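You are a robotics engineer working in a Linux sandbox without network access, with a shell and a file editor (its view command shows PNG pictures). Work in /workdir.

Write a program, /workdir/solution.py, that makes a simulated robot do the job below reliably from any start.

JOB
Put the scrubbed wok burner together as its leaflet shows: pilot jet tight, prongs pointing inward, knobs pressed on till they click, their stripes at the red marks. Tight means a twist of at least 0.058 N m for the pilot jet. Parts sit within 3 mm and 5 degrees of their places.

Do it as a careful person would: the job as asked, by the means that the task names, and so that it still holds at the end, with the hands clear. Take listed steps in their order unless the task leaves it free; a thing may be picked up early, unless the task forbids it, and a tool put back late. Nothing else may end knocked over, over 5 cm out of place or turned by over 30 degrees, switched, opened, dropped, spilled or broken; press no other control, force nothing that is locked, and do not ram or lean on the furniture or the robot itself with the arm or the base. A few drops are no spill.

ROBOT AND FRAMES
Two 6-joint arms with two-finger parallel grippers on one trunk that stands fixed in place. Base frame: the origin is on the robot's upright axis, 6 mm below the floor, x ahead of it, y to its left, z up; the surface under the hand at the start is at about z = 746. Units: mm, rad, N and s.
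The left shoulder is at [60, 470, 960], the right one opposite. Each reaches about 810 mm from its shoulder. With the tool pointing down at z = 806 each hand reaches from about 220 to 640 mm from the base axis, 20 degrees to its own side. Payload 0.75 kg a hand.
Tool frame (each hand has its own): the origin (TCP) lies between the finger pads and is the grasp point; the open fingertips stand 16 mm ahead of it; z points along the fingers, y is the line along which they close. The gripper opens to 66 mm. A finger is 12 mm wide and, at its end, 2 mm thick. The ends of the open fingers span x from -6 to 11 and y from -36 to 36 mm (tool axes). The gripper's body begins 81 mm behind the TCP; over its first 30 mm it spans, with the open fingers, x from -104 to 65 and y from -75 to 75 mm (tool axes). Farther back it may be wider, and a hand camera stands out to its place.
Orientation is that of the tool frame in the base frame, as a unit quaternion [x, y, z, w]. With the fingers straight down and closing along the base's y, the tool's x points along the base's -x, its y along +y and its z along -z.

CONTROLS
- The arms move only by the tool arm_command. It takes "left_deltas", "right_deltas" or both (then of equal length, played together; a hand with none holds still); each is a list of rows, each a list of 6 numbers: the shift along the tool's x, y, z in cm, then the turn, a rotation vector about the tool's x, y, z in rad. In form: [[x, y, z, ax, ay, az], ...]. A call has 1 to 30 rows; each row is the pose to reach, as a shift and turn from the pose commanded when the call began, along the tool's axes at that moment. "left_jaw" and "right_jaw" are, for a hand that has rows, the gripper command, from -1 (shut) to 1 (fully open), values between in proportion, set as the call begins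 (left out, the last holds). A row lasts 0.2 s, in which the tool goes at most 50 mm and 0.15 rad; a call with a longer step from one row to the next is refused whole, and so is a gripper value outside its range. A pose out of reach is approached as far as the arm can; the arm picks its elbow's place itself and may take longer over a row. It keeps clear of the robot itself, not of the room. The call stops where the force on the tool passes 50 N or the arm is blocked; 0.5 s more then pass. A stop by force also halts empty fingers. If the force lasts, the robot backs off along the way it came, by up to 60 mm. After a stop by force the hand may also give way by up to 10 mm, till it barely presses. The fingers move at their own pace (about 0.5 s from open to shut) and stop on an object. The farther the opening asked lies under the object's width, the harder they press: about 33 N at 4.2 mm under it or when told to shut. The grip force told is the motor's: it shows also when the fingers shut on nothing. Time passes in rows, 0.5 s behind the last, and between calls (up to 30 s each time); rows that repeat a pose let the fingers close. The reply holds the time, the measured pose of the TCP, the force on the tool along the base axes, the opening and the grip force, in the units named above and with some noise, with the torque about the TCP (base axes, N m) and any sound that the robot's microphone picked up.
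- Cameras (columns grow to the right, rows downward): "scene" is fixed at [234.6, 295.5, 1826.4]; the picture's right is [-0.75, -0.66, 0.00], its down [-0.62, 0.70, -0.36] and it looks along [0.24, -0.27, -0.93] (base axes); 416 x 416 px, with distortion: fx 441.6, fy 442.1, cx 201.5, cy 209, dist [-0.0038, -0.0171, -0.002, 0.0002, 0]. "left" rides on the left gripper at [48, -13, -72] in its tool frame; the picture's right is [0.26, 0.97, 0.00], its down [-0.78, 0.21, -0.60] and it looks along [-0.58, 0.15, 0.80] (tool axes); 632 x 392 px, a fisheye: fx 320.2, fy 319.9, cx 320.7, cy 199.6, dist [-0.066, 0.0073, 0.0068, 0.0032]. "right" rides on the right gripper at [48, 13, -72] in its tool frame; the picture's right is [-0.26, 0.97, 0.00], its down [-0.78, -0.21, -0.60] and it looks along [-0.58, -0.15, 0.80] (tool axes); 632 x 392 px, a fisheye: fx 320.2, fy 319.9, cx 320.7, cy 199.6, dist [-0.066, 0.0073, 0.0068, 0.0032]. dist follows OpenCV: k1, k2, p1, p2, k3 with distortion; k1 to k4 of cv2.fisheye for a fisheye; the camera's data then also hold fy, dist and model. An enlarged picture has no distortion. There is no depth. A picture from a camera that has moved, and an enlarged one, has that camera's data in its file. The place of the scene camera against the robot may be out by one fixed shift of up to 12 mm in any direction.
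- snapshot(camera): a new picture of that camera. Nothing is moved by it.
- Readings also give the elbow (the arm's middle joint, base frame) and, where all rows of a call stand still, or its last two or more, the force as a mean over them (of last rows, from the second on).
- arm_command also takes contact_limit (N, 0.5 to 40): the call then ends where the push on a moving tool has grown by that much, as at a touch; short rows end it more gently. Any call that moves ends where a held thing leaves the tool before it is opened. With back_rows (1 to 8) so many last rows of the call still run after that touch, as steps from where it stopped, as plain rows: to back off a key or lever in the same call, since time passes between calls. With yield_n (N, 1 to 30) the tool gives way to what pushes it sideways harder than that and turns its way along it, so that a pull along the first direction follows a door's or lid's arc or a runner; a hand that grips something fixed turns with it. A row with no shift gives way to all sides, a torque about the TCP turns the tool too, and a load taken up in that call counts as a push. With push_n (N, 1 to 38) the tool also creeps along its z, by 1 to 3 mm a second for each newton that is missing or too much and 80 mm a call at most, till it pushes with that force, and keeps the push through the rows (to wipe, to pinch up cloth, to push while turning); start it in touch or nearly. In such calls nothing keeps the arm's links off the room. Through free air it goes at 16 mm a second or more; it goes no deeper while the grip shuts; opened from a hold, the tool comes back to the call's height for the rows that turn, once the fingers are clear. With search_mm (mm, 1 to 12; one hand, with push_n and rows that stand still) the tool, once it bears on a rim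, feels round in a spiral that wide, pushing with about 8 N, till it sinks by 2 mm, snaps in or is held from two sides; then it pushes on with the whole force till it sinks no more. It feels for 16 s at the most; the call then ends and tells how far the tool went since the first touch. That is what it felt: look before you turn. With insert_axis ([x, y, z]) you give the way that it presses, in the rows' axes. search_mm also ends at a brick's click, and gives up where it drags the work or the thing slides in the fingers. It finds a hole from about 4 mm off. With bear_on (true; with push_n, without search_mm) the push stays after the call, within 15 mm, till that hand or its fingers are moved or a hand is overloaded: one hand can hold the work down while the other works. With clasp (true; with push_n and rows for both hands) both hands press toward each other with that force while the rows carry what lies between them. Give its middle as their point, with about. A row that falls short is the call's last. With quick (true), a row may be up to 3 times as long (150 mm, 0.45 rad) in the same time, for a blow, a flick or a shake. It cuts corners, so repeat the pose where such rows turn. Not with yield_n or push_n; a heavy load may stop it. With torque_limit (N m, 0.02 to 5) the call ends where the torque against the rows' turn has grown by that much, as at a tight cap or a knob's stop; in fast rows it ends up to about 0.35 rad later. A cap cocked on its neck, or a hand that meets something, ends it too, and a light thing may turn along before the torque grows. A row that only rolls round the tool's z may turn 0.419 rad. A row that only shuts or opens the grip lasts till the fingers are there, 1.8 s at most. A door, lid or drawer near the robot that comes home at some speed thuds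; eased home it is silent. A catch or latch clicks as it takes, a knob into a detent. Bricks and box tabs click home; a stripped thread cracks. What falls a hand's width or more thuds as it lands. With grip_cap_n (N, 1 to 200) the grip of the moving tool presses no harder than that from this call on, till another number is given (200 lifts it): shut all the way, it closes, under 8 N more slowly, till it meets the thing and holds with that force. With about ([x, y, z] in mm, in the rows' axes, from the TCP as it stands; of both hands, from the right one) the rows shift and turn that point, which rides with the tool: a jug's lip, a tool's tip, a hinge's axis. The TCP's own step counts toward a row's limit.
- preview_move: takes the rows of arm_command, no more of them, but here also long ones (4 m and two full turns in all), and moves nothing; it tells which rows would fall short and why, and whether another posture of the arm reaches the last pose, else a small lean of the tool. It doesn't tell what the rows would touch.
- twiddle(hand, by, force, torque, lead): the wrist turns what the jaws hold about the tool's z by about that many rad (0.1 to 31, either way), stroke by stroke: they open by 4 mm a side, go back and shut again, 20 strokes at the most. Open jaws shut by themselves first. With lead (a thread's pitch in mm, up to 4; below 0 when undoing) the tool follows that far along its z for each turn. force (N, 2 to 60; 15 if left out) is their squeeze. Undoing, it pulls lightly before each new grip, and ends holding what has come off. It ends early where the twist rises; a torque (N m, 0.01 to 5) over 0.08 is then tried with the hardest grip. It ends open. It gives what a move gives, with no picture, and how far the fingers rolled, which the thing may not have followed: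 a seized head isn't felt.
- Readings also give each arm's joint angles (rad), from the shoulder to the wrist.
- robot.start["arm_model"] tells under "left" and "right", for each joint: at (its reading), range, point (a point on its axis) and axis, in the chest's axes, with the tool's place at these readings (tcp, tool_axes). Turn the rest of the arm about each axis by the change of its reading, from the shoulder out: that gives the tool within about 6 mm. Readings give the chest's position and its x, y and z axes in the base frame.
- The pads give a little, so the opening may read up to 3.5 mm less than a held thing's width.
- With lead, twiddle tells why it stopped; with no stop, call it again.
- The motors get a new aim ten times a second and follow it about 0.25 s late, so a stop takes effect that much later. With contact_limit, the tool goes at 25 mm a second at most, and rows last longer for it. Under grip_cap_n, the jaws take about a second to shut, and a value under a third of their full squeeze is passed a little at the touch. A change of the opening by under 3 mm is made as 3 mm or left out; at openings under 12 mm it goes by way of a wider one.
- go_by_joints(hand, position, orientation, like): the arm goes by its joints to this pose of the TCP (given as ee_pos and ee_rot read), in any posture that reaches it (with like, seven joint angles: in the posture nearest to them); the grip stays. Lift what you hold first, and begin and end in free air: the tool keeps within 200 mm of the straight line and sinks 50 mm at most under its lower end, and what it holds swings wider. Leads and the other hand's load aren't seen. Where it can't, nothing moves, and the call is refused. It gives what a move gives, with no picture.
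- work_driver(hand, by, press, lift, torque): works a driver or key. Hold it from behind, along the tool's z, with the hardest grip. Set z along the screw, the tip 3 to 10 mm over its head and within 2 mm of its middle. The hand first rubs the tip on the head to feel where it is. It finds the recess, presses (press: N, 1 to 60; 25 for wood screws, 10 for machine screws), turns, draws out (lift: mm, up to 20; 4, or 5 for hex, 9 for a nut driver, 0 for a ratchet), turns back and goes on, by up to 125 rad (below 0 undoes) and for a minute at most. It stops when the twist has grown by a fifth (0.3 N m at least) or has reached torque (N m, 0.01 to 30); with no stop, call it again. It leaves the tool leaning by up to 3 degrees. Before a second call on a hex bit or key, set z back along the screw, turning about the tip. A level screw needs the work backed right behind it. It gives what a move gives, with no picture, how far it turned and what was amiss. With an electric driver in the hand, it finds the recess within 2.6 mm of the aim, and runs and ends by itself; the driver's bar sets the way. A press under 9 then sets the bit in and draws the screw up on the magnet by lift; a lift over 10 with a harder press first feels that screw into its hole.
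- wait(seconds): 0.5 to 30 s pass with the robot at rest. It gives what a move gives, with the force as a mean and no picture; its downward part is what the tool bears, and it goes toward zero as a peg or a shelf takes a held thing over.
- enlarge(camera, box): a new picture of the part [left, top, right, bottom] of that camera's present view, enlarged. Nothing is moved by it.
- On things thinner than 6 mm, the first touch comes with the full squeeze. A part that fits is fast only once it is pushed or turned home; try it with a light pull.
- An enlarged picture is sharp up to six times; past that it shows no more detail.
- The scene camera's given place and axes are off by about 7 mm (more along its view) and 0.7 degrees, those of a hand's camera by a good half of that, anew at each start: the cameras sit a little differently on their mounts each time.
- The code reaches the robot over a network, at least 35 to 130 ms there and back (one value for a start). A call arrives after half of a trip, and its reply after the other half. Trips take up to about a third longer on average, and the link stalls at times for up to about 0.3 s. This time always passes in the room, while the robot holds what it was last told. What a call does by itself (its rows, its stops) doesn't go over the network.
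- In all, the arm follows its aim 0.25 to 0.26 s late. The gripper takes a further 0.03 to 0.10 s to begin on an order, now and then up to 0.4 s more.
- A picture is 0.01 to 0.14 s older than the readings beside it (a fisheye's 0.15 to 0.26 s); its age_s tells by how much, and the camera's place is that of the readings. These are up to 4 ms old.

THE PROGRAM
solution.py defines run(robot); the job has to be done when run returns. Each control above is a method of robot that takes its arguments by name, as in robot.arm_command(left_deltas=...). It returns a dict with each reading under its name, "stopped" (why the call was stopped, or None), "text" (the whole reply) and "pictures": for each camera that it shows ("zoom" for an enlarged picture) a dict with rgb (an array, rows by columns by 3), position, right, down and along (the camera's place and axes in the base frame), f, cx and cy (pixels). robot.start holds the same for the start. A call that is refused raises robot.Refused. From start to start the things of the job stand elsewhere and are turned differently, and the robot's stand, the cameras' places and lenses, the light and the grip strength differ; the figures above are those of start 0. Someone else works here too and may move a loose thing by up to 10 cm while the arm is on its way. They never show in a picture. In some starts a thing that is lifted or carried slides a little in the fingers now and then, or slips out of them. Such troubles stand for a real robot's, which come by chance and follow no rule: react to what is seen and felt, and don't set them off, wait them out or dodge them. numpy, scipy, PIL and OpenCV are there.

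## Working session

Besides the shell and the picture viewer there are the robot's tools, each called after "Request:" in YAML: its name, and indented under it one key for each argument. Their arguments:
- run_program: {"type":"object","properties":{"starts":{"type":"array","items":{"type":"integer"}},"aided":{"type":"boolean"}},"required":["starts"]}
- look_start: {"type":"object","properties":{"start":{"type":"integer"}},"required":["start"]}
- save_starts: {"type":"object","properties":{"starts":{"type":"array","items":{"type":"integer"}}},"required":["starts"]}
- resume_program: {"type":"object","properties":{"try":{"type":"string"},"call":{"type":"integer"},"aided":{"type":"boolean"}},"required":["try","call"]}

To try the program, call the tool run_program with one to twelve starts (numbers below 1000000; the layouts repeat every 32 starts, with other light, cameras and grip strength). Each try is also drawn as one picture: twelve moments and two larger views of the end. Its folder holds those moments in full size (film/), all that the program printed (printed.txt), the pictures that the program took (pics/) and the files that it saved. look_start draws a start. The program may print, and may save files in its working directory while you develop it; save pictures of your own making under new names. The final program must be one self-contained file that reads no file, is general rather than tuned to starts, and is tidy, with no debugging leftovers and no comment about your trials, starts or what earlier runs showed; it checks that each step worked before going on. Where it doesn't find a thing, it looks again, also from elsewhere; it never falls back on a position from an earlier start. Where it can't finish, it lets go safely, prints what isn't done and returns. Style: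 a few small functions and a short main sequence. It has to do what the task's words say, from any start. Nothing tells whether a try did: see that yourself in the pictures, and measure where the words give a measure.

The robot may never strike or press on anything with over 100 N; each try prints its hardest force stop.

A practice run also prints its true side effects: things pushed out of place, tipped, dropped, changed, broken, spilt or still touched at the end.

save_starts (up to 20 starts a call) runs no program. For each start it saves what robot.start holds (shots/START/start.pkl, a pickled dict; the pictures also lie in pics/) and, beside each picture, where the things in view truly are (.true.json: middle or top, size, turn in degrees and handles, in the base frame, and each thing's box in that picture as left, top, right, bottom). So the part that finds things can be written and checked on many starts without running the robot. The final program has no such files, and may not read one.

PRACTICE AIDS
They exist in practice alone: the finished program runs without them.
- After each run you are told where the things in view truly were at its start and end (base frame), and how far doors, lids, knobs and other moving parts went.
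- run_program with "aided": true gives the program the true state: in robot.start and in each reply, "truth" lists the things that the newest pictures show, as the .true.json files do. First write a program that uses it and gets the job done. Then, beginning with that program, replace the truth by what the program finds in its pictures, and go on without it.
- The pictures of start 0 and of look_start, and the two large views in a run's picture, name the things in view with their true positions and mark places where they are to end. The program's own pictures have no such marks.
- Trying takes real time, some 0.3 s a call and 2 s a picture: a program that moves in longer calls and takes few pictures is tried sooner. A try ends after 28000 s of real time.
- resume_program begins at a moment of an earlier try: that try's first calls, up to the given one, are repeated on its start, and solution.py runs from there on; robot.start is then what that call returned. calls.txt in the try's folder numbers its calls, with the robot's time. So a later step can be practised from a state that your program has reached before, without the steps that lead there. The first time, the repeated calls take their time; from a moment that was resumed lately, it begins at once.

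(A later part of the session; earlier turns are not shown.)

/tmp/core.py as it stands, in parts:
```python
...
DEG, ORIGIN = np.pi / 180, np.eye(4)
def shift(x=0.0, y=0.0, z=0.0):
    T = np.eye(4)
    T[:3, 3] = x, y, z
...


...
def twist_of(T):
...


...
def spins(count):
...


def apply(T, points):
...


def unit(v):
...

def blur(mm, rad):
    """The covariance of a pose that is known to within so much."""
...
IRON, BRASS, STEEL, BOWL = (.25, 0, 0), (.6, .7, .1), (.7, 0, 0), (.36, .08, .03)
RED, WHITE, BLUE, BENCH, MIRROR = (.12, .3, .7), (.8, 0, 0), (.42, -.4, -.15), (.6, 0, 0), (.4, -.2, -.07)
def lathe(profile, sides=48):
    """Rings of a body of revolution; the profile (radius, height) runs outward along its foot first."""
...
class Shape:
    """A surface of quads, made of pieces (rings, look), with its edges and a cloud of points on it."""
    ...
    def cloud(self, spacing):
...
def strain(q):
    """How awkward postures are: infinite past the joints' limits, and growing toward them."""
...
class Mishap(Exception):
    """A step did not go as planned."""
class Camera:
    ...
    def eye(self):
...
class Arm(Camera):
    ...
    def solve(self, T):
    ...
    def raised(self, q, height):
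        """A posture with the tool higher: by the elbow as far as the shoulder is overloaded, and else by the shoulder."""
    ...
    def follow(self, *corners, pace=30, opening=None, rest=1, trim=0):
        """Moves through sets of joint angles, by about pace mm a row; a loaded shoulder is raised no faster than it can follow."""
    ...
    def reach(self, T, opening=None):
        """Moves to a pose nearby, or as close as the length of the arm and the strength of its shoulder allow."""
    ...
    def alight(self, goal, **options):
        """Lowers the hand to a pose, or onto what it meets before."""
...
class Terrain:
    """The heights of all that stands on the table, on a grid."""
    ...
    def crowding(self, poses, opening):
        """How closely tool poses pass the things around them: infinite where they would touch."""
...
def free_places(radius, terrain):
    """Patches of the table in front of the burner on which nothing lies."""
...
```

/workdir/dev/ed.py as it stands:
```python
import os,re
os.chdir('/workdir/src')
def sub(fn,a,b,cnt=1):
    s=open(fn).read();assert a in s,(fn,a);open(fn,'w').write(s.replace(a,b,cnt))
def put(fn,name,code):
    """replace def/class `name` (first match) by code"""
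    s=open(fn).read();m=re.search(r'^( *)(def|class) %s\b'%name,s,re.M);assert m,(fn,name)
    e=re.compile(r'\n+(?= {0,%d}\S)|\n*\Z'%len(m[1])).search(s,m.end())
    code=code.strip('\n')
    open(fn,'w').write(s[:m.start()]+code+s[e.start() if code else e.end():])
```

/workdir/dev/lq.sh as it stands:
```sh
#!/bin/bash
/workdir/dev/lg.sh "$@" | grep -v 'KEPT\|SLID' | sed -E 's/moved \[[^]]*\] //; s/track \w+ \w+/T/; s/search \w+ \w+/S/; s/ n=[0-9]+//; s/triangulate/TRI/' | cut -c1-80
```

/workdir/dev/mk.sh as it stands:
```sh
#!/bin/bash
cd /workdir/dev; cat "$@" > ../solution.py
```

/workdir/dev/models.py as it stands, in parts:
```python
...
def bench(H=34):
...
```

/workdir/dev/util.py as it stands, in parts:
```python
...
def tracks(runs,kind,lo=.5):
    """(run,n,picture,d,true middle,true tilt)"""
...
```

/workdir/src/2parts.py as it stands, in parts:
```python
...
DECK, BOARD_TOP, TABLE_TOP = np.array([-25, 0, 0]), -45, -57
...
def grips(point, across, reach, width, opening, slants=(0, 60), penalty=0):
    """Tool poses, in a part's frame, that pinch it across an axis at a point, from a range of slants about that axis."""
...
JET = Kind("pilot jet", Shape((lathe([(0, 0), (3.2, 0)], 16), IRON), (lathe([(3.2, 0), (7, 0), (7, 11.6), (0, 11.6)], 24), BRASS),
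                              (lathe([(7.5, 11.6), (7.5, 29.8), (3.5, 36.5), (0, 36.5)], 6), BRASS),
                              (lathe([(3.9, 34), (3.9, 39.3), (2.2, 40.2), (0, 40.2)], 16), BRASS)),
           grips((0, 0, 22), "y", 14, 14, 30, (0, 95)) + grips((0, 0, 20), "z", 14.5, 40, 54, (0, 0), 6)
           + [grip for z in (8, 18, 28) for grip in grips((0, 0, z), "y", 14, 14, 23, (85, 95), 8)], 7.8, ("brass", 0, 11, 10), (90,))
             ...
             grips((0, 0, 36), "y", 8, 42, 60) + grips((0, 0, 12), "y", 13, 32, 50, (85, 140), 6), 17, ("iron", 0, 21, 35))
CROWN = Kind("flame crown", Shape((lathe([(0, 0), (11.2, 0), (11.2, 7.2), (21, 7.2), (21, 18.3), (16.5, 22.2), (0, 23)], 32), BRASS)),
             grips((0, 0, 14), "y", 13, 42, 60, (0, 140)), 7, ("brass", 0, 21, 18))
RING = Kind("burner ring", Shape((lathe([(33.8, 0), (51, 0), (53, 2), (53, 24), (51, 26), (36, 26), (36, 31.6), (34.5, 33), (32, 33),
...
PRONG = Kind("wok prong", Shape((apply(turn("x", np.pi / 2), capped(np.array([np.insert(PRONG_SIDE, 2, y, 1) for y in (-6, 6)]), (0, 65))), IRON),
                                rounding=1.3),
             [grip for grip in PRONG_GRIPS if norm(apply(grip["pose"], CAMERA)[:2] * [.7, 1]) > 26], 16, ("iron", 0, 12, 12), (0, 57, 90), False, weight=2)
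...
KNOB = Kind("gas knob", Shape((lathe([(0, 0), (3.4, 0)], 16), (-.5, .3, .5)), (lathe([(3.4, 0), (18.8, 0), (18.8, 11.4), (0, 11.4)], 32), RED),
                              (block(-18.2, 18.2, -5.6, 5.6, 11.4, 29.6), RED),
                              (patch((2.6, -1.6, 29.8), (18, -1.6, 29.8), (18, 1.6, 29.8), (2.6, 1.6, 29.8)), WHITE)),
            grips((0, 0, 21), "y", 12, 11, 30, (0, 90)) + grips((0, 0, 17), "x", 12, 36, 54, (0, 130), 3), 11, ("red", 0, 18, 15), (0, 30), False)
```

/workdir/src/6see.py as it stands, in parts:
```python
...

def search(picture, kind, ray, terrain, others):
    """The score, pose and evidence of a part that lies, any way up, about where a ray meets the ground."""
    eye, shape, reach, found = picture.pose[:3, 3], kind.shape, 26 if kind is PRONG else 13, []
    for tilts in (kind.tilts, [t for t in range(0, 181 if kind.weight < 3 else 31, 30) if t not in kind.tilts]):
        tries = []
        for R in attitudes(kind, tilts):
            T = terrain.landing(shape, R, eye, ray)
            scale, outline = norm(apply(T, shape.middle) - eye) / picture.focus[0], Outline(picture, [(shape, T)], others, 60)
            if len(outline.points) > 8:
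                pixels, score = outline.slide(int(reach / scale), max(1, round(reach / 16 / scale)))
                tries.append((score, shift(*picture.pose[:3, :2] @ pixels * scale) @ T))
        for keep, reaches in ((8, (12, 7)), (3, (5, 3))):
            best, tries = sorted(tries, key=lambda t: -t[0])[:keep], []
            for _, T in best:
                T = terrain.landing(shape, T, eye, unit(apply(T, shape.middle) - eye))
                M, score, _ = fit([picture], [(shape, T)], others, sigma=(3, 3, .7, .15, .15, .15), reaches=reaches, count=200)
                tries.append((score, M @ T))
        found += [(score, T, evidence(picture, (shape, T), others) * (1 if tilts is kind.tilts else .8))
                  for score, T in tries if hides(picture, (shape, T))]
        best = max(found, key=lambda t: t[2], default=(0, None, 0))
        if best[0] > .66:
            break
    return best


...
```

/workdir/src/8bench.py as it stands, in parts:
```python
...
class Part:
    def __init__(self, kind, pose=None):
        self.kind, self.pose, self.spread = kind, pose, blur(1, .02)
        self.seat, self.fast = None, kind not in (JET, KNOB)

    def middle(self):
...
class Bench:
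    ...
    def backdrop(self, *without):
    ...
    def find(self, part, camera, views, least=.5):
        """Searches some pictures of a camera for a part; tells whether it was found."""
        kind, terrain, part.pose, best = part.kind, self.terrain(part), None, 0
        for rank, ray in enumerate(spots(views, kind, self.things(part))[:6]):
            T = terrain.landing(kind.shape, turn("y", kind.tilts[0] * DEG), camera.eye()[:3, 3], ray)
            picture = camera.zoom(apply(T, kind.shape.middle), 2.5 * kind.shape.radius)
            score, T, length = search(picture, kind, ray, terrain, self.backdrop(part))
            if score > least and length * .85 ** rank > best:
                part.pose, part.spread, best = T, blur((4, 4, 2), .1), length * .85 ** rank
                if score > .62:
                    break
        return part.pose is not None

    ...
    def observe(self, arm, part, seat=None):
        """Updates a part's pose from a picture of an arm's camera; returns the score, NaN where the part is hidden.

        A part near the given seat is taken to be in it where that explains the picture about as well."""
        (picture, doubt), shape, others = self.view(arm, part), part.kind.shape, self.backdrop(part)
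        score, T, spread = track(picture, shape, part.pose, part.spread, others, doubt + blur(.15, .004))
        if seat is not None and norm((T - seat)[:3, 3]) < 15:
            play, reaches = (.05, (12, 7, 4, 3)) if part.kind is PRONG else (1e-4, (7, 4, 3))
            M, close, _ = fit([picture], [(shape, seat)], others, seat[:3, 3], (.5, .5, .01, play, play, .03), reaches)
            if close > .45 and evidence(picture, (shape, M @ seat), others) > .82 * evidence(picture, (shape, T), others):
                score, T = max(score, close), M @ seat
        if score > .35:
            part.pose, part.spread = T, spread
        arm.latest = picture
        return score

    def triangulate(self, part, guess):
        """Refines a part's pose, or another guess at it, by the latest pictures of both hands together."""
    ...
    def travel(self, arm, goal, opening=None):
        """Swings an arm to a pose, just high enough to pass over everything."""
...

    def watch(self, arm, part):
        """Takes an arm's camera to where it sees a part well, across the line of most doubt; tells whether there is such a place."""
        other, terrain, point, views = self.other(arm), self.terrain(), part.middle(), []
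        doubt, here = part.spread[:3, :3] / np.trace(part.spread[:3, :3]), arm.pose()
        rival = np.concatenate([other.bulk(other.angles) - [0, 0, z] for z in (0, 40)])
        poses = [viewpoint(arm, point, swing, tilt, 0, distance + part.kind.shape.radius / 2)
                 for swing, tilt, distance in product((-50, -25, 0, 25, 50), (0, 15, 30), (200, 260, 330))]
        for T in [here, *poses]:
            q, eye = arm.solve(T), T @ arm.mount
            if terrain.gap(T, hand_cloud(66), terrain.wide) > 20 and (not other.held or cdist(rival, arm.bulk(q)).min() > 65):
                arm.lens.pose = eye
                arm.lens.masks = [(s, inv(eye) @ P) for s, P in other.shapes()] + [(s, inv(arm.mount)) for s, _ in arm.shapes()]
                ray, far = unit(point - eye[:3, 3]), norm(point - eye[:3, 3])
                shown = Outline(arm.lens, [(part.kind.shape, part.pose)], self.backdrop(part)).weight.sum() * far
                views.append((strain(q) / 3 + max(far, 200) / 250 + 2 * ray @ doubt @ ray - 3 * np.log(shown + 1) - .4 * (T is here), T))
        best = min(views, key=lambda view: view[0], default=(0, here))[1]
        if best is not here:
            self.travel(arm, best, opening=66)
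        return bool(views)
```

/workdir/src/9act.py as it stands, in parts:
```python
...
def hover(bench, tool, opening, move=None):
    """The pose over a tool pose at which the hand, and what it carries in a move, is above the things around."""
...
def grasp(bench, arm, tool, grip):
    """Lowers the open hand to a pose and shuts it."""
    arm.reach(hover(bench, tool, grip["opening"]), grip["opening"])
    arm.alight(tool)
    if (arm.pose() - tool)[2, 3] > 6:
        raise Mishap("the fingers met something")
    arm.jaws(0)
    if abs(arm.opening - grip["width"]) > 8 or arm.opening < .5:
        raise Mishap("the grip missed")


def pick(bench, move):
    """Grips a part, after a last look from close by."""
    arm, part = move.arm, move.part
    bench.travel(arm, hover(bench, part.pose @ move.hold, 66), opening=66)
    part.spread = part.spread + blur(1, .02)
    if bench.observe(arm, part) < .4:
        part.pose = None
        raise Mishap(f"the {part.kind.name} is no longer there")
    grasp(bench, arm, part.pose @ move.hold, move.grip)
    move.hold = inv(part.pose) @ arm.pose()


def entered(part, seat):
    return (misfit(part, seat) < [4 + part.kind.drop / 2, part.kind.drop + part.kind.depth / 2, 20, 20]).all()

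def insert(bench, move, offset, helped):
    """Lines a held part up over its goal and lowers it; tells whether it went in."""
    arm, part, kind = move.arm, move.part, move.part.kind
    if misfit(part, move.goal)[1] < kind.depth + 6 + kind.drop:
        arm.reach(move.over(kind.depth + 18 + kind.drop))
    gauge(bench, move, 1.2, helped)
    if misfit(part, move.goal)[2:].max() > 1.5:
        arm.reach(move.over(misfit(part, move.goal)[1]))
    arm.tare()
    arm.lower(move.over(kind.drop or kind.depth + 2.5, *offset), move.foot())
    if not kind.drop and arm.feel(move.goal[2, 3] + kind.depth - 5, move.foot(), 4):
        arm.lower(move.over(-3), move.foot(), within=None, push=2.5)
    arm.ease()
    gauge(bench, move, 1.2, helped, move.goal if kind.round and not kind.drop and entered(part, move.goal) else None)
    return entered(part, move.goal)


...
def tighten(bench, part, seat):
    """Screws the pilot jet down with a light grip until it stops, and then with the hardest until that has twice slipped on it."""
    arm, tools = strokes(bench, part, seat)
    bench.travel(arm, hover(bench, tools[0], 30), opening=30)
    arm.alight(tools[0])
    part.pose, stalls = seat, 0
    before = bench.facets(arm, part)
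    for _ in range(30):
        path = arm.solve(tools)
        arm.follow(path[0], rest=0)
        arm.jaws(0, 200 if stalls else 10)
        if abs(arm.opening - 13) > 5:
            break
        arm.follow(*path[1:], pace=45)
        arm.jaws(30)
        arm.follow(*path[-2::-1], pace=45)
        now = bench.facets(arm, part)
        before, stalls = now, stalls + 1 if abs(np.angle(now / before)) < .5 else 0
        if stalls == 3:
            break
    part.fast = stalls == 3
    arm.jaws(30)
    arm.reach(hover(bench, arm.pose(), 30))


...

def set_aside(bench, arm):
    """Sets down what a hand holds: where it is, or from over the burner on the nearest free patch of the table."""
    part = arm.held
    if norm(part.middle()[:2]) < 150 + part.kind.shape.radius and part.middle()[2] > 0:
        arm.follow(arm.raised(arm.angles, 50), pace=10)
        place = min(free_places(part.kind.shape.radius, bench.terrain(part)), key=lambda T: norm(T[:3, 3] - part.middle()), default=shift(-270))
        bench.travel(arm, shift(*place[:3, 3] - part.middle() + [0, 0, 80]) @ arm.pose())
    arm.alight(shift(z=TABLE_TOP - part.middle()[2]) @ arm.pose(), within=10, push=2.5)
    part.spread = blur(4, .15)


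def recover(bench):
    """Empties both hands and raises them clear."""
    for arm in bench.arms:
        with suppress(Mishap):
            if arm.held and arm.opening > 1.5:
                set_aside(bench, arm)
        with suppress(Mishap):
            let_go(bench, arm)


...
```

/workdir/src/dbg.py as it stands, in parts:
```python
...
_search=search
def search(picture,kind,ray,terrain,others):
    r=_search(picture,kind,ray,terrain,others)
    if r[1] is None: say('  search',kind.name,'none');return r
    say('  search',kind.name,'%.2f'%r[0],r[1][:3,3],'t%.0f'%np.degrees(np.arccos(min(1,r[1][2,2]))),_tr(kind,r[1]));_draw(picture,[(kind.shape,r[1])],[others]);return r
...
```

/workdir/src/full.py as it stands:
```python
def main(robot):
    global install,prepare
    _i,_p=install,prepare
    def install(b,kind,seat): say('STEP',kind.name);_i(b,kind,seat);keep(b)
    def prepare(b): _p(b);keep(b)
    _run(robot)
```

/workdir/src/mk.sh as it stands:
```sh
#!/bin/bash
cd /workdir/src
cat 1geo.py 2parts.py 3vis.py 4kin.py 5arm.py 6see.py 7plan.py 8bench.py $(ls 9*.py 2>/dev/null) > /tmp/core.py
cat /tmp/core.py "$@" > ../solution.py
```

```bash
cd /workdir/dev && cat > /tmp/e.py <<'E'
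import sys;sys.path.insert(0,'/workdir/dev')
from ed import *
put('9act.py','gauge','''
def sight(bench, move, slide, helped, seat):
    """The score and pose of a held part that may have slid by so many mm; the other hand's camera helps if need be."""
    arm, part = move.arm, move.part
    part.pose, lever = arm.pose() @ inv(move.hold), np.kron(np.eye(2), arm.pose()[:3, :3])
    lever[:3, 3:] = np.cross(lever[3:, 3:], part.middle() - apply(arm.pose(), arm.PAD), axis=0)
    part.spread = lever @ blur(slide, slide / 25) @ lever.T
    score = bench.observe(arm, part, seat)
    if helped or not score > .5:
        part.spread = part.spread + lever @ blur((slide, 0, slide), (0, slide / 25, 0)) @ lever.T
        if bench.watch(move.other, part):
            score = np.fmax(score, bench.observe(move.other, part, seat))
            if seat is None:
                bench.triangulate(part, arm.pose() @ inv(move.hold))
    return np.nan_to_num(score), part.pose


def gauge(bench, move, slide, helped=False, seat=None):
    """Measures how a part sits in the hand; where it does not show as expected, it may have slid much farther."""
    arm, part = move.arm, move.part
    if arm.opening < .5:
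        raise Mishap(f"the {part.kind.name} has slipped out")
    score, pose = sight(bench, move, slide, helped, seat)
    if score < .5 and (again := sight(bench, move, 6, helped, seat))[0] > score + .1:
        score, pose = again
    if score < .35:
        raise Mishap(f"the {part.kind.name} has slipped")
    part.pose, move.hold = pose, inv(pose) @ arm.pose()
    if part.kind is PRONG and norm(twist_of(inv(move.hold) @ move.grip["pose"])[3:]) > 20 * DEG:
        raise Mishap(f"the {part.kind.name} sits askew in the hand")
''')
sub('8bench.py','if close > .45 and','if close > .4 and')
sub('9act.py','''    arm.alight(tool)
    if (arm.pose() - tool)[2, 3] > 6:''','''    arm.alight(tool)
    for allowance in (1, 2):
        if (arm.pose() - tool)[2, 3] < -2.2:
            arm.reach(shift(z=10) @ tool)
            arm.alight(shift(z=allowance) @ tool)
    if (arm.pose() - tool)[2, 3] > 6:''')
put('9act.py','pick','''
def pick(bench, move):
    """Grips a part, after a last look from close by, and from elsewhere if that shows it poorly."""
    arm, part = move.arm, move.part
    bench.travel(arm, hover(bench, part.pose @ move.hold, 66), opening=66)
    part.spread = part.spread + blur(1, .02)
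    if bench.observe(arm, part) < .4:
        if not (bench.watch(arm, part, staying=False) and bench.observe(arm, part) > .45):
            part.pose = None
            raise Mishap(f"the {part.kind.name} is no longer there")
        bench.travel(arm, hover(bench, part.pose @ move.hold, 66))
    grasp(bench, arm, part.pose @ move.hold, move.grip)
    move.hold = inv(part.pose) @ arm.pose()
''')
sub('8bench.py','def watch(self, arm, part):','def watch(self, arm, part, staying=True):')
sub('8bench.py','for T in [here, *poses]:','for T in [here] * staying + poses:')
sub('9act.py','''    return entered(part, move.goal)
''','''    return entered(part, shift(z=2.5 * (kind is CROWN)) @ move.goal)
''')
sub('2parts.py','grips((0, 0, 14), "y", 13, 42','grips((0, 0, 15), "y", 13, 42')
sub('9act.py','for _ in range(30):','for _ in range(45):')
put('9act.py','set_aside','''
def set_aside(bench, arm):
    """Sets down what a hand holds: where it is, or from over the burner on a free patch of the table."""
    part, shape, terrain = arm.held, arm.held.kind.shape, bench.terrain(arm.held)
    if norm(part.middle()[:2]) < 150 + shape.radius and part.middle()[2] > 0:
        hanging = shift(*-part.middle()[:2], 10 - apply(part.pose, shape.cloud(5))[:, 2].min()) @ arm.pose()
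        tools = np.concatenate([T @ spins(12) @ hanging for T in free_places(shape.radius, terrain) or [shift(-260)]])
        arm.follow(arm.raised(arm.angles, 50), pace=10)
        cost = strain(arm.solve(tools)) + np.minimum(terrain.crowding(tools, 66), 50) + norm(tools[:, :3, 3] - part.middle(), axis=1) / 200
        bench.travel(arm, shift(z=40) @ tools[cost.argmin()])
    part.spread = blur(4, .15)
    arm.alight(shift(z=TABLE_TOP - part.middle()[2]) @ arm.pose(), within=10, push=2.5)
''')
sub('6see.py','def search(picture, kind, ray, terrain, others):','def search(picture, kind, ray, terrain, others, fallen):')
sub('6see.py','''about where a ray meets the ground."""''','''about where a ray meets the ground.

    Unless it may have fallen, a good fit in one of its usual attitudes settles the matter."""''')
sub('6see.py','if best[0] > .66:','if best[0] > .66 and not fallen:')
sub('8bench.py','search(picture, kind, ray, terrain, self.backdrop(part))','search(picture, kind, ray, terrain, self.backdrop(part), part.fallen)')
sub('8bench.py','self.seat, self.fast = None, kind not in (JET, KNOB)','self.seat, self.fast, self.fallen = None, kind not in (JET, KNOB), False')
sub('dbg.py','''def search(picture,kind,ray,terrain,others):
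    r=_search(picture,kind,ray,terrain,others)''','''def search(picture,kind,ray,terrain,others,*a):
    r=_search(picture,kind,ray,terrain,others,*a)''')
sub('9act.py','''        with suppress(Mishap):
            if arm.held and arm.opening > 1.5:
                set_aside(bench, arm)
''','''        with suppress(Mishap):
            if arm.held:
                arm.held.fallen = True
                if arm.opening > 1.5:
                    set_aside(bench, arm)
''')
E
python3 /tmp/e.py; cd ../src; ./mk.sh dbg.py full.py; cd ..; dev/lq.sh 040_start15 531 545 | head -8; cd dev; cat > /tmp/t.py <<'E'
sys=__import__('sys');sys.path.insert(0,'/workdir/dev')
from util import *
k=0
for run,n,p,d,c,t in tracks(['040_start15'],CROWN):
    if c[2]<-38 and (t>90 or n>385) and k<7:
        k+=1;ter=Terrain(d['others'][4:],shift(-580,-10,-800),ORIGIN);o=[]
        for tl in ((0,),(180,)):
            CROWN.tilts=tl;s,T,e=search(p,CROWN,unit(c-p.pose[:3,3]),ter,d['others'],False);o.append('%.2f t%.0f e%.0f'%(s,np.degrees(np.arccos(T[2,2])),e))
        print(n,t,p.fisheye is None,o)
E
OMP_NUM_THREADS=1 python3 /tmp/t.py
```

```text
[533] jaws 76.0 66.0 0.1
[537] T 0.01 at [-261.2 0.3 -14.2] t3.9 truth[263.3 -1.5 51.8] t2
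[539] S 0.85 [-216.4 -31.9 -59.6] t0 truth[218. 31.2 97.1] t2
[540] T 0.85 at [-216.3 -32.5 -59.9] t0.8 truth[217.8 31.7 97.4] t2
[540] seated False [218.7 -92.7 0.8 0.]
[540] pick flame crown left slant 25 up w 42 op 66.0 cost 0.3 last [0. -0. 32.8]
[543] T 0.95 at [-216.4 -32.3 -59.7] t0.8 truth[218. 31.5 97.2] t2
393 0 False ['0.93 t2 e70', '0.91 t174 e69']
396 0 True ['0.85 t1 e84', '0.83 t1 e67']
401 0 False ['0.91 t2 e72', '0.78 t174 e72']
680 180 True ['0.84 t1 e90', '0.77 t179 e86']
683 180 False ['0.89 t6 e84', '0.94 t177 e73']
962 180 True ['0.85 t1 e89', '0.77 t179 e84']
965 180 False ['0.90 t7 e88', '0.93 t176 e74']
```

```bash
cd /workdir/dev && cat > /tmp/e.py <<'E'
import sys;sys.path.insert(0,'/workdir/dev')
from ed import *
sub('2parts.py','''Shape((lathe([(0, 0), (11.2, 0), (11.2, 7.2), (21, 7.2), (21, 18.3), (16.5, 22.2), (0, 23)], 32), BRASS)),''','''Shape((lathe([(0, 0), (11.2, 0)], 32), MIRROR),
                                  (lathe([(11.2, 0), (11.2, 7.2), (21, 7.2), (21, 18.3), (16.5, 22.2), (0, 23)], 32), BRASS)),''')
E
python3 /tmp/e.py; cd ../src; ./mk.sh dbg.py full.py; cd ../dev; sed -i 's/for tl in ((0,),(180,)):/for tl in ((0,),(180,),(0,180)):/' /tmp/t.py; OMP_NUM_THREADS=1 python3 /tmp/t.py
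```

```text
393 0 False ['0.93 t2 e70', '0.89 t15 e69', '0.93 t2 e70']
396 0 True ['0.85 t1 e84', '0.85 t1 e67', '0.85 t1 e84']
401 0 False ['0.91 t2 e72', '0.70 t27 e65', '0.91 t2 e72']
680 180 True ['0.84 t1 e90', '0.73 t178 e101', '0.73 t178 e101']
683 180 False ['0.89 t6 e84', '0.89 t180 e104', '0.89 t180 e104']
962 180 True ['0.85 t1 e89', '0.71 t179 e95', '0.71 t179 e95']
965 180 False ['0.90 t7 e88', '0.85 t179 e101', '0.85 t179 e101']
```

```bash
cd /workdir/dev && cat > /tmp/e.py <<'E'
import sys;sys.path.insert(0,'/workdir/dev')
from ed import *
sub('6see.py','''    for tilts in (kind.tilts, [t for t in range(0, 181 if kind.weight < 3 else 31, 30) if t not in kind.tilts]):''','''    rare = [tilt for tilt in range(0, 181 if kind.weight < 3 else 31, 30) if tilt not in kind.tilts]
    for tilts in ([180] * (fallen and kind is CROWN), kind.tilts, rare):''')
sub('6see.py','(1 if tilts is kind.tilts else .8)','(.8 if tilts is rare else 1)')
sub('6see.py','if best[0] > .66 and not fallen:','if best[0] > .66 and tilts is kind.tilts:')
sub('6see.py','''    Unless it may have fallen, a good fit in one of its usual attitudes settles the matter."""''','''    A good fit in a usual attitude settles the matter; but a crown that may have fallen looks much the same upside down."""''')
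E
python3 /tmp/e.py; cd ../src; ./mk.sh dbg.py full.py; cd /tmp; python3 -c "import core"; cd /workdir; cd dev; OMP_NUM_THREADS=1 python3 /tmp/t.py | tail -1
```

```text
965 180 False ['0.90 t7 e88', '0.85 t179 e101', '0.85 t179 e101']
```

Request:
run_program:
  starts: [9,15,19,21,22,23,25,26,28,30]
  aided: true

```text
start 9: the program ran to its end; ended at 1452 s after 962 calls; force stops 0; side effects: none; picture: runs/041_start9/film.png
truly, at the start (base frame, mm): inner burner middle [540.0, -154.0, 781.0], turned 16.0 degrees; flame crown middle [610.0, -137.0, 772.0], turned -164.0 degrees; burner ring middle [674.0, -284.0, 777.0], turned -97.0 degrees; flame ring middle [540.0, -268.0, 769.0], turned -97.0 degrees; wind guard middle [661.0, 243.0, 784.0], turned 169.0 degrees; wok prong middle [534.0, 362.0, 802.0], turned -97.0 degrees; wok prong middle [528.0, 311.0, 802.0], turned -97.0 degrees; wok prong middle [521.0, 259.0, 802.0], turned -97.0 degrees; wok prong middle [515.0, 208.0, 802.0], turned -97.0 degrees; pilot jet middle [393.0, -157.0, 756.0], turned -139.0 degrees; gas knob middle [397.0, -228.0, 771.0], turned 43.0 degrees; gas knob middle [379.0, -302.0, 764.0], turned -69.0 degrees; wok burner body middle [602.0, 17.0, 792.0], turned -97.0 degrees; burner board middle [610.0, 16.0, 762.0], turned -97.0 degrees
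truly, at the end (base frame, mm): inner burner middle [594.0, 24.0, 826.0], turned 81.0 degrees; flame crown middle [595.0, 23.0, 849.0], turned 9.0 degrees; burner ring middle [594.0, 26.0, 822.0], turned 1.0 degrees; flame ring middle [594.0, 26.0, 840.0], turned -165.0 degrees; wind guard middle [595.0, 24.0, 829.0], turned 143.0 degrees; wok prong middle [529.0, -29.0, 847.0], turned -51.0 degrees; wok prong middle [660.0, 78.0, 847.0], turned 129.0 degrees; wok prong middle [541.0, 90.0, 847.0], turned -141.0 degrees; wok prong middle [648.0, -39.0, 847.0], turned 39.0 degrees; pilot jet middle [531.0, 31.0, 829.0], turned 1.0 degrees; gas knob middle [459.0, -12.0, 825.0], turned -95.0 degrees; gas knob middle [469.0, 88.0, 825.0], turned -94.0 degrees
real 2024 s

start 15: the program ran to its end; ended at 1571 s after 1079 calls; force stops 0; side effects: none; picture: runs/041_start15/film.png
truly, at the start (base frame, mm): inner burner middle [525.0, -125.0, 773.0], turned -91.0 degrees; flame crown middle [607.0, -144.0, 764.0], turned 170.0 degrees; burner ring middle [694.0, -335.0, 769.0], turned -141.0 degrees; flame ring middle [534.0, -250.0, 761.0], turned -91.0 degrees; wind guard middle [646.0, 289.0, 776.0], turned -91.0 degrees; wok prong middle [458.0, 376.0, 794.0], turned -91.0 degrees; wok prong middle [457.0, 324.0, 794.0], turned -91.0 degrees; wok prong middle [457.0, 272.0, 794.0], turned -91.0 degrees; wok prong middle [456.0, 220.0, 794.0], turned -91.0 degrees; pilot jet middle [339.0, -164.0, 748.0], turned 134.0 degrees; gas knob middle [411.0, -195.0, 768.0], turned -96.0 degrees; gas knob middle [401.0, -264.0, 768.0], turned -74.0 degrees; wok burner body middle [564.0, 40.0, 784.0], turned -91.0 degrees; burner board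 middle [572.0, 40.0, 754.0], turned -91.0 degrees
truly, at the end (base frame, mm): inner burner middle [556.0, 60.0, 818.0], turned -98.0 degrees; flame crown middle [556.0, 59.0, 841.0], turned -23.0 degrees; burner ring middle [556.0, 60.0, 814.0], turned 155.0 degrees; flame ring middle [556.0, 60.0, 832.0], turned -154.0 degrees; wind guard middle [557.0, 61.0, 821.0], turned -95.0 degrees; wok prong middle [497.0, 119.0, 839.0], turned -134.0 degrees; wok prong middle [616.0, 1.0, 839.0], turned 45.0 degrees; wok prong middle [498.0, 1.0, 839.0], turned -45.0 degrees; wok prong middle [616.0, 119.0, 839.0], turned 135.0 degrees; pilot jet middle [493.0, 60.0, 821.0], turned 170.0 degrees; gas knob middle [426.0, 10.0, 817.0], turned -90.0 degrees; gas knob middle [425.0, 110.0, 817.0], turned -90.0 degrees; staff t-shirt middle [526.0, 573.0, 784.0], its own corners (two of the hem, then the upper outer ends) [[432.0, 565.0, 745.0], [537.0, 592.0, 742.0], [444.0, 444.0, 752.0], [457.0, 633.0, 742.0]], the middle of its top edge [637.0, 539.0, 746.0], 12% lying open
real 2228 s

start 19: the program ran to its end; ended at 1297 s after 868 calls; force stops 0; side effects: none; picture: runs/041_start19/film.png
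truly, at the start (base frame, mm): inner burner middle [502.0, -146.0, 770.0], turned -94.0 degrees; flame crown middle [657.0, -207.0, 762.0], turned -14.0 degrees; burner ring middle [647.0, -329.0, 767.0], turned 26.0 degrees; flame ring middle [503.0, -271.0, 758.0], turned -94.0 degrees; wind guard middle [647.0, 260.0, 773.0], turned -94.0 degrees; wok prong middle [464.0, 358.0, 791.0], turned -94.0 degrees; wok prong middle [460.0, 306.0, 791.0], turned -94.0 degrees; wok prong middle [457.0, 254.0, 791.0], turned -94.0 degrees; wok prong middle [453.0, 202.0, 791.0], turned -94.0 degrees; pilot jet middle [321.0, -85.0, 746.0], turned -84.0 degrees; gas knob middle [333.0, -220.0, 753.0], turned -157.0 degrees; gas knob middle [313.0, -284.0, 753.0], turned 34.0 degrees; wok burner body middle [551.0, 16.0, 782.0], turned -94.0 degrees; burner board middle [558.0, 16.0, 751.0], turned -94.0 degrees
truly, at the end (base frame, mm): inner burner middle [553.0, 31.0, 815.0], turned -129.0 degrees; flame crown middle [553.0, 32.0, 839.0], turned 74.0 degrees; burner ring middle [552.0, 30.0, 812.0], turned 118.0 degrees; flame ring middle [551.0, 30.0, 829.0], turned 43.0 degrees; wind guard middle [554.0, 30.0, 818.0], turned -147.0 degrees; wok prong middle [486.0, -20.0, 836.0], turned -53.0 degrees; wok prong middle [503.0, 98.0, 836.0], turned -144.0 degrees; wok prong middle [602.0, -38.0, 836.0], turned 37.0 degrees; wok prong middle [620.0, 80.0, 836.0], turned 127.0 degrees; pilot jet middle [489.0, 40.0, 818.0], turned 176.0 degrees; gas knob middle [431.0, 99.0, 814.0], turned -97.0 degrees; gas knob middle [416.0, 0.0, 814.0], turned -100.0 degrees; staff t-shirt middle [544.0, 550.0, 782.0], its own corners (two of the hem, then the upper outer ends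) [[449.0, 548.0, 743.0], [556.0, 569.0, 740.0], [455.0, 427.0, 750.0], [479.0, 615.0, 739.0]], the middle of its top edge [652.0, 510.0, 743.0], 12% lying open
real 1919 s

start 21: the program ran to its end; ended at 1330 s after 943 calls; force stops 0; side effects: none; picture: runs/041_start21/film.png
truly, at the start (base frame, mm): inner burner middle [504.0, -183.0, 773.0], turned -90.0 degrees; flame crown middle [653.0, -188.0, 765.0], turned -17.0 degrees; burner ring middle [658.0, -379.0, 770.0], turned 0.0 degrees; flame ring middle [534.0, -285.0, 761.0], turned 1.0 degrees; wind guard middle [595.0, 235.0, 776.0], turned 0.0 degrees; wok prong middle [432.0, 317.0, 794.0], turned -90.0 degrees; wok prong middle [432.0, 265.0, 794.0], turned -90.0 degrees; wok prong middle [432.0, 213.0, 794.0], turned -90.0 degrees; wok prong middle [432.0, 161.0, 794.0], turned -90.0 degrees; pilot jet middle [400.0, -186.0, 761.0], turned -52.0 degrees; gas knob middle [340.0, -250.0, 756.0], turned -65.0 degrees; gas knob middle [344.0, -330.0, 756.0], turned -82.0 degrees; wok burner body middle [542.0, -18.0, 785.0], turned -90.0 degrees; burner board middle [549.0, -18.0, 754.0], turned -90.0 degrees
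truly, at the end (base frame, mm): inner burner middle [560.0, -17.0, 818.0], turned 162.0 degrees; flame crown middle [560.0, -16.0, 842.0], turned -16.0 degrees; burner ring middle [560.0, -18.0, 815.0], turned 83.0 degrees; flame ring middle [560.0, -18.0, 832.0], turned -80.0 degrees; wind guard middle [560.0, -18.0, 821.0], turned -102.0 degrees; wok prong middle [500.0, -78.0, 839.0], turned -45.0 degrees; wok prong middle [500.0, 41.0, 839.0], turned -134.0 degrees; wok prong middle [619.0, -78.0, 839.0], turned 45.0 degrees; wok prong middle [619.0, 41.0, 839.0], turned 135.0 degrees; pilot jet middle [495.0, -18.0, 821.0], turned 169.0 degrees; gas knob middle [428.0, -68.0, 817.0], turned -92.0 degrees; gas knob middle [428.0, 32.0, 817.0], turned -90.0 degrees; folded staff t-shirt middle [333.0, 773.0, 770.0], turned -89.0 degrees; folded staff t-shirt middle [327.0, 767.0, 751.0], turned -92.0 degrees; staff t-shirt middle [499.0, 515.0, 785.0], its own corners (two of the hem, then the upper outer ends) [[405.0, 506.0, 746.0], [510.0, 534.0, 743.0], [419.0, 385.0, 753.0], [430.0, 575.0, 742.0]], the middle of its top edge [610.0, 482.0, 746.0], 12% lying open
real 2007 s

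start 22: the program ran to its end; ended at 1293 s after 896 calls; force stops 0; side effects: none; picture: runs/041_start22/film.png
truly, at the start (base frame, mm): inner burner middle [510.0, -140.0, 766.0], turned -39.0 degrees; flame crown middle [582.0, -142.0, 757.0], turned 39.0 degrees; burner ring middle [691.0, -325.0, 761.0], turned -74.0 degrees; flame ring middle [531.0, -254.0, 754.0], turned -84.0 degrees; wind guard middle [582.0, 294.0, 769.0], turned -84.0 degrees; wok prong middle [385.0, 359.0, 787.0], turned -84.0 degrees; wok prong middle [390.0, 308.0, 787.0], turned -84.0 degrees; wok prong middle [395.0, 256.0, 787.0], turned -84.0 degrees; wok prong middle [401.0, 204.0, 787.0], turned -84.0 degrees; pilot jet middle [412.0, -170.0, 753.0], turned -154.0 degrees; gas knob middle [330.0, -195.0, 749.0], turned -31.0 degrees; gas knob middle [415.0, -360.0, 756.0], turned -56.0 degrees; wok burner body middle [528.0, 37.0, 777.0], turned -84.0 degrees; burner board middle [536.0, 38.0, 747.0], turned -84.0 degrees
truly, at the end (base frame, mm): inner burner middle [545.0, 39.0, 811.0], turned 109.0 degrees; flame crown middle [545.0, 38.0, 834.0], turned 99.0 degrees; burner ring middle [545.0, 40.0, 807.0], turned -128.0 degrees; flame ring middle [545.0, 39.0, 825.0], turned -156.0 degrees; wind guard middle [545.0, 41.0, 814.0], turned -46.0 degrees; wok prong middle [493.0, -25.0, 832.0], turned -40.0 degrees; wok prong middle [481.0, 93.0, 832.0], turned -128.0 degrees; wok prong middle [610.0, -14.0, 832.0], turned 50.0 degrees; wok prong middle [599.0, 104.0, 832.0], turned 140.0 degrees; pilot jet middle [482.0, 34.0, 814.0], turned 130.0 degrees; gas knob middle [410.0, 77.0, 810.0], turned -84.0 degrees; gas knob middle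 [420.0, -23.0, 810.0], turned -85.0 degrees; staff t-shirt middle [431.0, 563.0, 778.0], its own corners (two of the hem, then the upper outer ends) [[338.0, 544.0, 738.0], [439.0, 583.0, 736.0], [364.0, 426.0, 746.0], [355.0, 615.0, 735.0]], the middle of its top edge [544.0, 542.0, 739.0], 12% lying open
real 1889 s

start 23: the program ran to its end; ended at 1315 s after 875 calls; force stops 0; side effects: none; picture: runs/041_start23/film.png
truly, at the start (base frame, mm): inner burner middle [501.0, -156.0, 776.0], turned -1.0 degrees; flame crown middle [669.0, -165.0, 768.0], turned -21.0 degrees; burner ring middle [697.0, -339.0, 770.0], turned 17.0 degrees; flame ring middle [508.0, -327.0, 764.0], turned -167.0 degrees; wind guard middle [628.0, 280.0, 779.0], turned -91.0 degrees; wok prong middle [440.0, 369.0, 797.0], turned -91.0 degrees; wok prong middle [439.0, 317.0, 797.0], turned -91.0 degrees; wok prong middle [438.0, 265.0, 797.0], turned -91.0 degrees; wok prong middle [437.0, 213.0, 797.0], turned -91.0 degrees; pilot jet middle [361.0, -14.0, 752.0], turned 93.0 degrees; gas knob middle [331.0, -175.0, 759.0], turned -151.0 degrees; gas knob middle [410.0, -281.0, 771.0], turned -91.0 degrees; wok burner body middle [543.0, 32.0, 788.0], turned -91.0 degrees; burner board middle [551.0, 32.0, 757.0], turned -91.0 degrees
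truly, at the end (base frame, mm): inner burner middle [561.0, 33.0, 821.0], turned -62.0 degrees; flame crown middle [561.0, 33.0, 845.0], turned 35.0 degrees; burner ring middle [561.0, 31.0, 818.0], turned 56.0 degrees; flame ring middle [561.0, 32.0, 835.0], turned -65.0 degrees; wind guard middle [561.0, 32.0, 824.0], turned 178.0 degrees; wok prong middle [502.0, 92.0, 842.0], turned -136.0 degrees; wok prong middle [500.0, -26.0, 842.0], turned -47.0 degrees; wok prong middle [618.0, -28.0, 842.0], turned 44.0 degrees; wok prong middle [621.0, 90.0, 842.0], turned 134.0 degrees; pilot jet middle [496.0, 33.0, 824.0], turned -161.0 degrees; gas knob middle [431.0, 85.0, 820.0], turned -90.0 degrees; gas knob middle [428.0, -15.0, 820.0], turned -91.0 degrees; staff t-shirt middle [510.0, 565.0, 788.0], its own corners (two of the hem, then the upper outer ends) [[415.0, 558.0, 749.0], [521.0, 584.0, 746.0], [427.0, 437.0, 756.0], [441.0, 626.0, 745.0]], the middle of its top edge [620.0, 530.0, 749.0], 12% lying open
real 1945 s

start 25: the program ran to its end; ended at 1249 s after 849 calls; force stops 0; side effects: none; picture: runs/041_start25/film.png
truly, at the start (base frame, mm): inner burner middle [496.0, -176.0, 781.0], turned -122.0 degrees; flame crown middle [642.0, -199.0, 773.0], turned 170.0 degrees; burner ring middle [692.0, -336.0, 778.0], turned -8.0 degrees; flame ring middle [537.0, -324.0, 769.0], turned -117.0 degrees; wind guard middle [646.0, 252.0, 784.0], turned -94.0 degrees; wok prong middle [463.0, 350.0, 802.0], turned -94.0 degrees; wok prong middle [459.0, 299.0, 802.0], turned -94.0 degrees; wok prong middle [455.0, 247.0, 802.0], turned -94.0 degrees; wok prong middle [451.0, 195.0, 802.0], turned -94.0 degrees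; pilot jet middle [343.0, -107.0, 757.0], turned -102.0 degrees; gas knob middle [323.0, -261.0, 764.0], turned 44.0 degrees; gas knob middle [397.0, -296.0, 776.0], turned -94.0 degrees; wok burner body middle [548.0, 8.0, 793.0], turned -94.0 degrees; burner board middle [555.0, 8.0, 762.0], turned -94.0 degrees
truly, at the end (base frame, mm): inner burner middle [563.0, 8.0, 826.0], turned 171.0 degrees; flame crown middle [563.0, 9.0, 850.0], turned -145.0 degrees; burner ring middle [564.0, 6.0, 823.0], turned 60.0 degrees; flame ring middle [563.0, 6.0, 840.0], turned 162.0 degrees; wind guard middle [565.0, 7.0, 829.0], turned -163.0 degrees; wok prong middle [501.0, -47.0, 847.0], turned -50.0 degrees; wok prong middle [510.0, 70.0, 847.0], turned -140.0 degrees; wok prong middle [618.0, -56.0, 847.0], turned 41.0 degrees; wok prong middle [629.0, 62.0, 847.0], turned 131.0 degrees; pilot jet middle [500.0, 13.0, 830.0], turned -177.0 degrees; gas knob middle [430.0, -32.0, 826.0], turned -95.0 degrees; gas knob middle [437.0, 68.0, 826.0], turned -95.0 degrees; staff t-shirt middle [544.0, 542.0, 793.0], its own corners (two of the hem, then the upper outer ends) [[449.0, 541.0, 754.0], [556.0, 561.0, 751.0], [454.0, 420.0, 761.0], [479.0, 607.0, 751.0]], the middle of its top edge [652.0, 502.0, 754.0], 12% lying open
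real 1903 s

start 26: the program ran to its end; ended at 1429 s after 1004 calls; force stops 0; side effects: none; picture: runs/041_start26/film.png
truly, at the start (base frame, mm): inner burner middle [518.0, -103.0, 776.0], turned -88.0 degrees; flame crown middle [693.0, -111.0, 768.0], turned 0.0 degrees; burner ring middle [688.0, -213.0, 773.0], turned -5.0 degrees; flame ring middle [542.0, -194.0, 764.0], turned -180.0 degrees; wind guard middle [619.0, 316.0, 779.0], turned -88.0 degrees; wok prong middle [426.0, 394.0, 797.0], turned -88.0 degrees; wok prong middle [428.0, 342.0, 797.0], turned -88.0 degrees; wok prong middle [430.0, 290.0, 797.0], turned -88.0 degrees; wok prong middle [432.0, 238.0, 797.0], turned -88.0 degrees; pilot jet middle [406.0, -85.0, 764.0], turned -74.0 degrees; gas knob middle [353.0, -205.0, 759.0], turned 27.0 degrees; gas knob middle [511.0, -290.0, 771.0], turned -118.0 degrees; wok burner body middle [549.0, 63.0, 788.0], turned -88.0 degrees; burner board middle [557.0, 64.0, 757.0], turned -88.0 degrees
truly, at the end (base frame, mm): inner burner middle [554.0, 74.0, 821.0], turned 103.0 degrees; flame crown middle [554.0, 73.0, 845.0], turned 5.0 degrees; burner ring middle [555.0, 76.0, 818.0], turned 125.0 degrees; flame ring middle [553.0, 75.0, 835.0], turned -54.0 degrees; wind guard middle [555.0, 75.0, 824.0], turned 147.0 degrees; wok prong middle [492.0, 131.0, 842.0], turned -131.0 degrees; wok prong middle [499.0, 13.0, 842.0], turned -42.0 degrees; wok prong middle [617.0, 19.0, 842.0], turned 48.0 degrees; wok prong middle [611.0, 137.0, 842.0], turned 137.0 degrees; pilot jet middle [491.0, 71.0, 824.0], turned -145.0 degrees; gas knob middle [427.0, 18.0, 820.0], turned -88.0 degrees; gas knob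 middle [421.0, 118.0, 820.0], turned -86.0 degrees; staff t-shirt middle [484.0, 594.0, 788.0], its own corners (two of the hem, then the upper outer ends) [[391.0, 581.0, 749.0], [494.0, 613.0, 746.0], [409.0, 461.0, 756.0], [413.0, 651.0, 745.0]], the middle of its top edge [597.0, 566.0, 749.0], 12% lying open
real 2130 s

start 28: the program ran to its end; ended at 1659 s after 1183 calls; force stops 0; side effects: none; picture: runs/041_start28/film.png
truly, at the start (base frame, mm): inner burner middle [521.0, -108.0, 766.0], turned -6.0 degrees; flame crown middle [689.0, -119.0, 757.0], turned 120.0 degrees; burner ring middle [736.0, -255.0, 762.0], turned -153.0 degrees; flame ring middle [570.0, -293.0, 754.0], turned 145.0 degrees; wind guard middle [649.0, 306.0, 769.0], turned -87.0 degrees; wok prong middle [456.0, 381.0, 787.0], turned -87.0 degrees; wok prong middle [458.0, 329.0, 787.0], turned -87.0 degrees; wok prong middle [461.0, 278.0, 787.0], turned -87.0 degrees; wok prong middle [463.0, 226.0, 787.0], turned -87.0 degrees; pilot jet middle [397.0, -16.0, 741.0], turned 170.0 degrees; gas knob middle [446.0, -151.0, 761.0], turned 143.0 degrees; gas knob middle [400.0, -267.0, 749.0], turned -44.0 degrees; wok burner body middle [582.0, 52.0, 777.0], turned -87.0 degrees; burner board middle [589.0, 52.0, 747.0], turned -87.0 degrees
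truly, at the end (base frame, mm): inner burner middle [568.0, 61.0, 811.0], turned 131.0 degrees; flame crown middle [568.0, 60.0, 834.0], turned -51.0 degrees; burner ring middle [570.0, 63.0, 807.0], turned 147.0 degrees; flame ring middle [570.0, 64.0, 825.0], turned 80.0 degrees; wind guard middle [570.0, 61.0, 814.0], turned -83.0 degrees; wok prong middle [506.0, 117.0, 832.0], turned -129.0 degrees; wok prong middle [633.0, 8.0, 832.0], turned 49.0 degrees; wok prong middle [515.0, -1.0, 832.0], turned -40.0 degrees; wok prong middle [624.0, 125.0, 832.0], turned 139.0 degrees; pilot jet middle [505.0, 57.0, 814.0], turned 21.0 degrees; gas knob middle [442.0, 3.0, 810.0], turned -86.0 degrees; gas knob middle [435.0, 102.0, 810.0], turned -85.0 degrees; folded staff t-shirt middle [334.0, 832.0, 763.0], turned -86.0 degrees; staff t-shirt middle [513.0, 582.0, 777.0], its own corners (two of the hem, then the upper outer ends) [[419.0, 569.0, 738.0], [522.0, 601.0, 735.0], [439.0, 449.0, 745.0], [440.0, 638.0, 735.0]], the middle of its top edge [625.0, 555.0, 739.0], 12% lying open; folded staff t-shirt middle [328.0, 825.0, 744.0], turned -89.0 degrees
real 2258 s

start 30: the program ran to its end; ended at 1186 s after 859 calls; force stops 0; side effects: none; picture: runs/041_start30/film.png
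truly, at the start (base frame, mm): inner burner middle [557.0, -152.0, 775.0], turned -53.0 degrees; flame crown middle [637.0, -148.0, 766.0], turned 14.0 degrees; burner ring middle [741.0, -281.0, 771.0], turned 111.0 degrees; flame ring middle [603.0, -251.0, 763.0], turned -87.0 degrees; wind guard middle [654.0, 337.0, 778.0], turned -88.0 degrees; wok prong middle [483.0, 368.0, 796.0], turned -87.0 degrees; wok prong middle [486.0, 316.0, 796.0], turned -87.0 degrees; wok prong middle [489.0, 265.0, 796.0], turned -87.0 degrees; wok prong middle [493.0, 213.0, 796.0], turned -87.0 degrees; pilot jet middle [436.0, -74.0, 750.0], turned 31.0 degrees; gas knob middle [454.0, -263.0, 764.0], turned -137.0 degrees; gas knob middle [511.0, -350.0, 764.0], turned -12.0 degrees; wok burner body middle [613.0, 41.0, 786.0], turned -87.0 degrees; burner board middle [621.0, 41.0, 756.0], turned -87.0 degrees
truly, at the end (base frame, mm): inner burner middle [312.0, -72.0, 761.0], turned 75.0 degrees; flame crown middle [636.0, -149.0, 766.0], turned 14.0 degrees; burner ring middle [740.0, -282.0, 771.0], turned 111.0 degrees; flame ring middle [602.0, -251.0, 763.0], turned -87.0 degrees; wind guard middle [653.0, 336.0, 778.0], turned -88.0 degrees; wok prong middle [482.0, 368.0, 796.0], turned -87.0 degrees; wok prong middle [485.0, 316.0, 796.0], turned -87.0 degrees; wok prong middle [489.0, 264.0, 796.0], turned -87.0 degrees; wok prong middle [492.0, 212.0, 796.0], turned -87.0 degrees; pilot jet middle [543.0, 19.0, 823.0], turned -163.0 degrees; gas knob middle [452.0, -263.0, 764.0], turned -137.0 degrees; gas knob middle [511.0, -352.0, 764.0], turned -13.0 degrees; wok burner body middle [590.0, 20.0, 786.0], turned -88.0 degrees; burner board middle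 [620.0, 40.0, 756.0], turned -87.0 degrees; wok burner leaflet middle [894.0, 57.0, 875.0], turned -87.0 degrees
CUT
real 1768 s
```

```bash
cd /workdir && cp -r src tmp/src_bak7; python3 dev/br.py 041 | sed -E 's/\?{4,}/?../g; s/ \|C@[0-9]+ \|F@[0-9]+( \|P@[0-9]+){4}//; s/ \|[A-Z]@[0-9]+( [LR][0-9]+[ud]=?>?\+?\*?)+( \|| end)/\2/g;s/ \|[A-Z]@[0-9]+( [LR][0-9]+[ud]=?>?\+?\*?)+( \|| end)/\2/g'
```

```text
9: |J@55 drag R55u+ T15 |I@219 drag R50u+ |G@484 L25u+ |P@763 L15d+ end@958
15: |J@79 drag R50u+ T16 |I@243 R10u> !longer_there@254? R10u> L25u+ |R@420?.. R20u> L20u+ |P@695 L45d+ |K@871 R10u> L10u-+* |C@1015 |F@1020 |P@1021 |P@1069 |P@1072 end@1075
19: |J@55 R55u+ T16 |F@356 R35u+ |P@594 L25d=+ end@864
21: |J@58 R55u+ T15 |C@241 R30u !longer_there@250? R30u+ |P@441 L40d=+ |K@748 R10u> L10u--+* end@939
22: |J@56 R50u-+ T15 |F@424 R35u+ |P@616 L30d=+ |K@811 R5u-+* end@892
23: |J@57 R70u+ T16 |C@252 R40u !!stopped_in_row_5_right_hand_th !was_stopped@278? R40u+ |P@468 L35d=+ |K@757 L35u+* end@871
25: |J@55 R55u+ T14 |F@334 R35u+ |P@572 L35d=+ end@845
26: |J@56 drag R50u-+ T15 |F@433 R10u> L15u+ |P@554 L25d=-+ |P@624 L40d-+ |K@936 R20u+* end@1000
28: |J@58 drag L95u> drag drag L65u+ T14 |C@399 R40u> !longer_there@406? R20u> L25u+ |R@515 R35u# drag R20u> L25u+ |P@713 L30d=-+ |K@1007 R10u> L10u+* end@1179
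30: |J@56 R95d> drag L50u+ T16 |I@260 R10u> L45u !!stopped_in_row_4_left_hand_the !was_stopped@321?.. !be_found@395?.. !be_found@505?.. !be_found@603?.. !be_found@687?.. !be_found@761?.. !be_found@859 end@859
```

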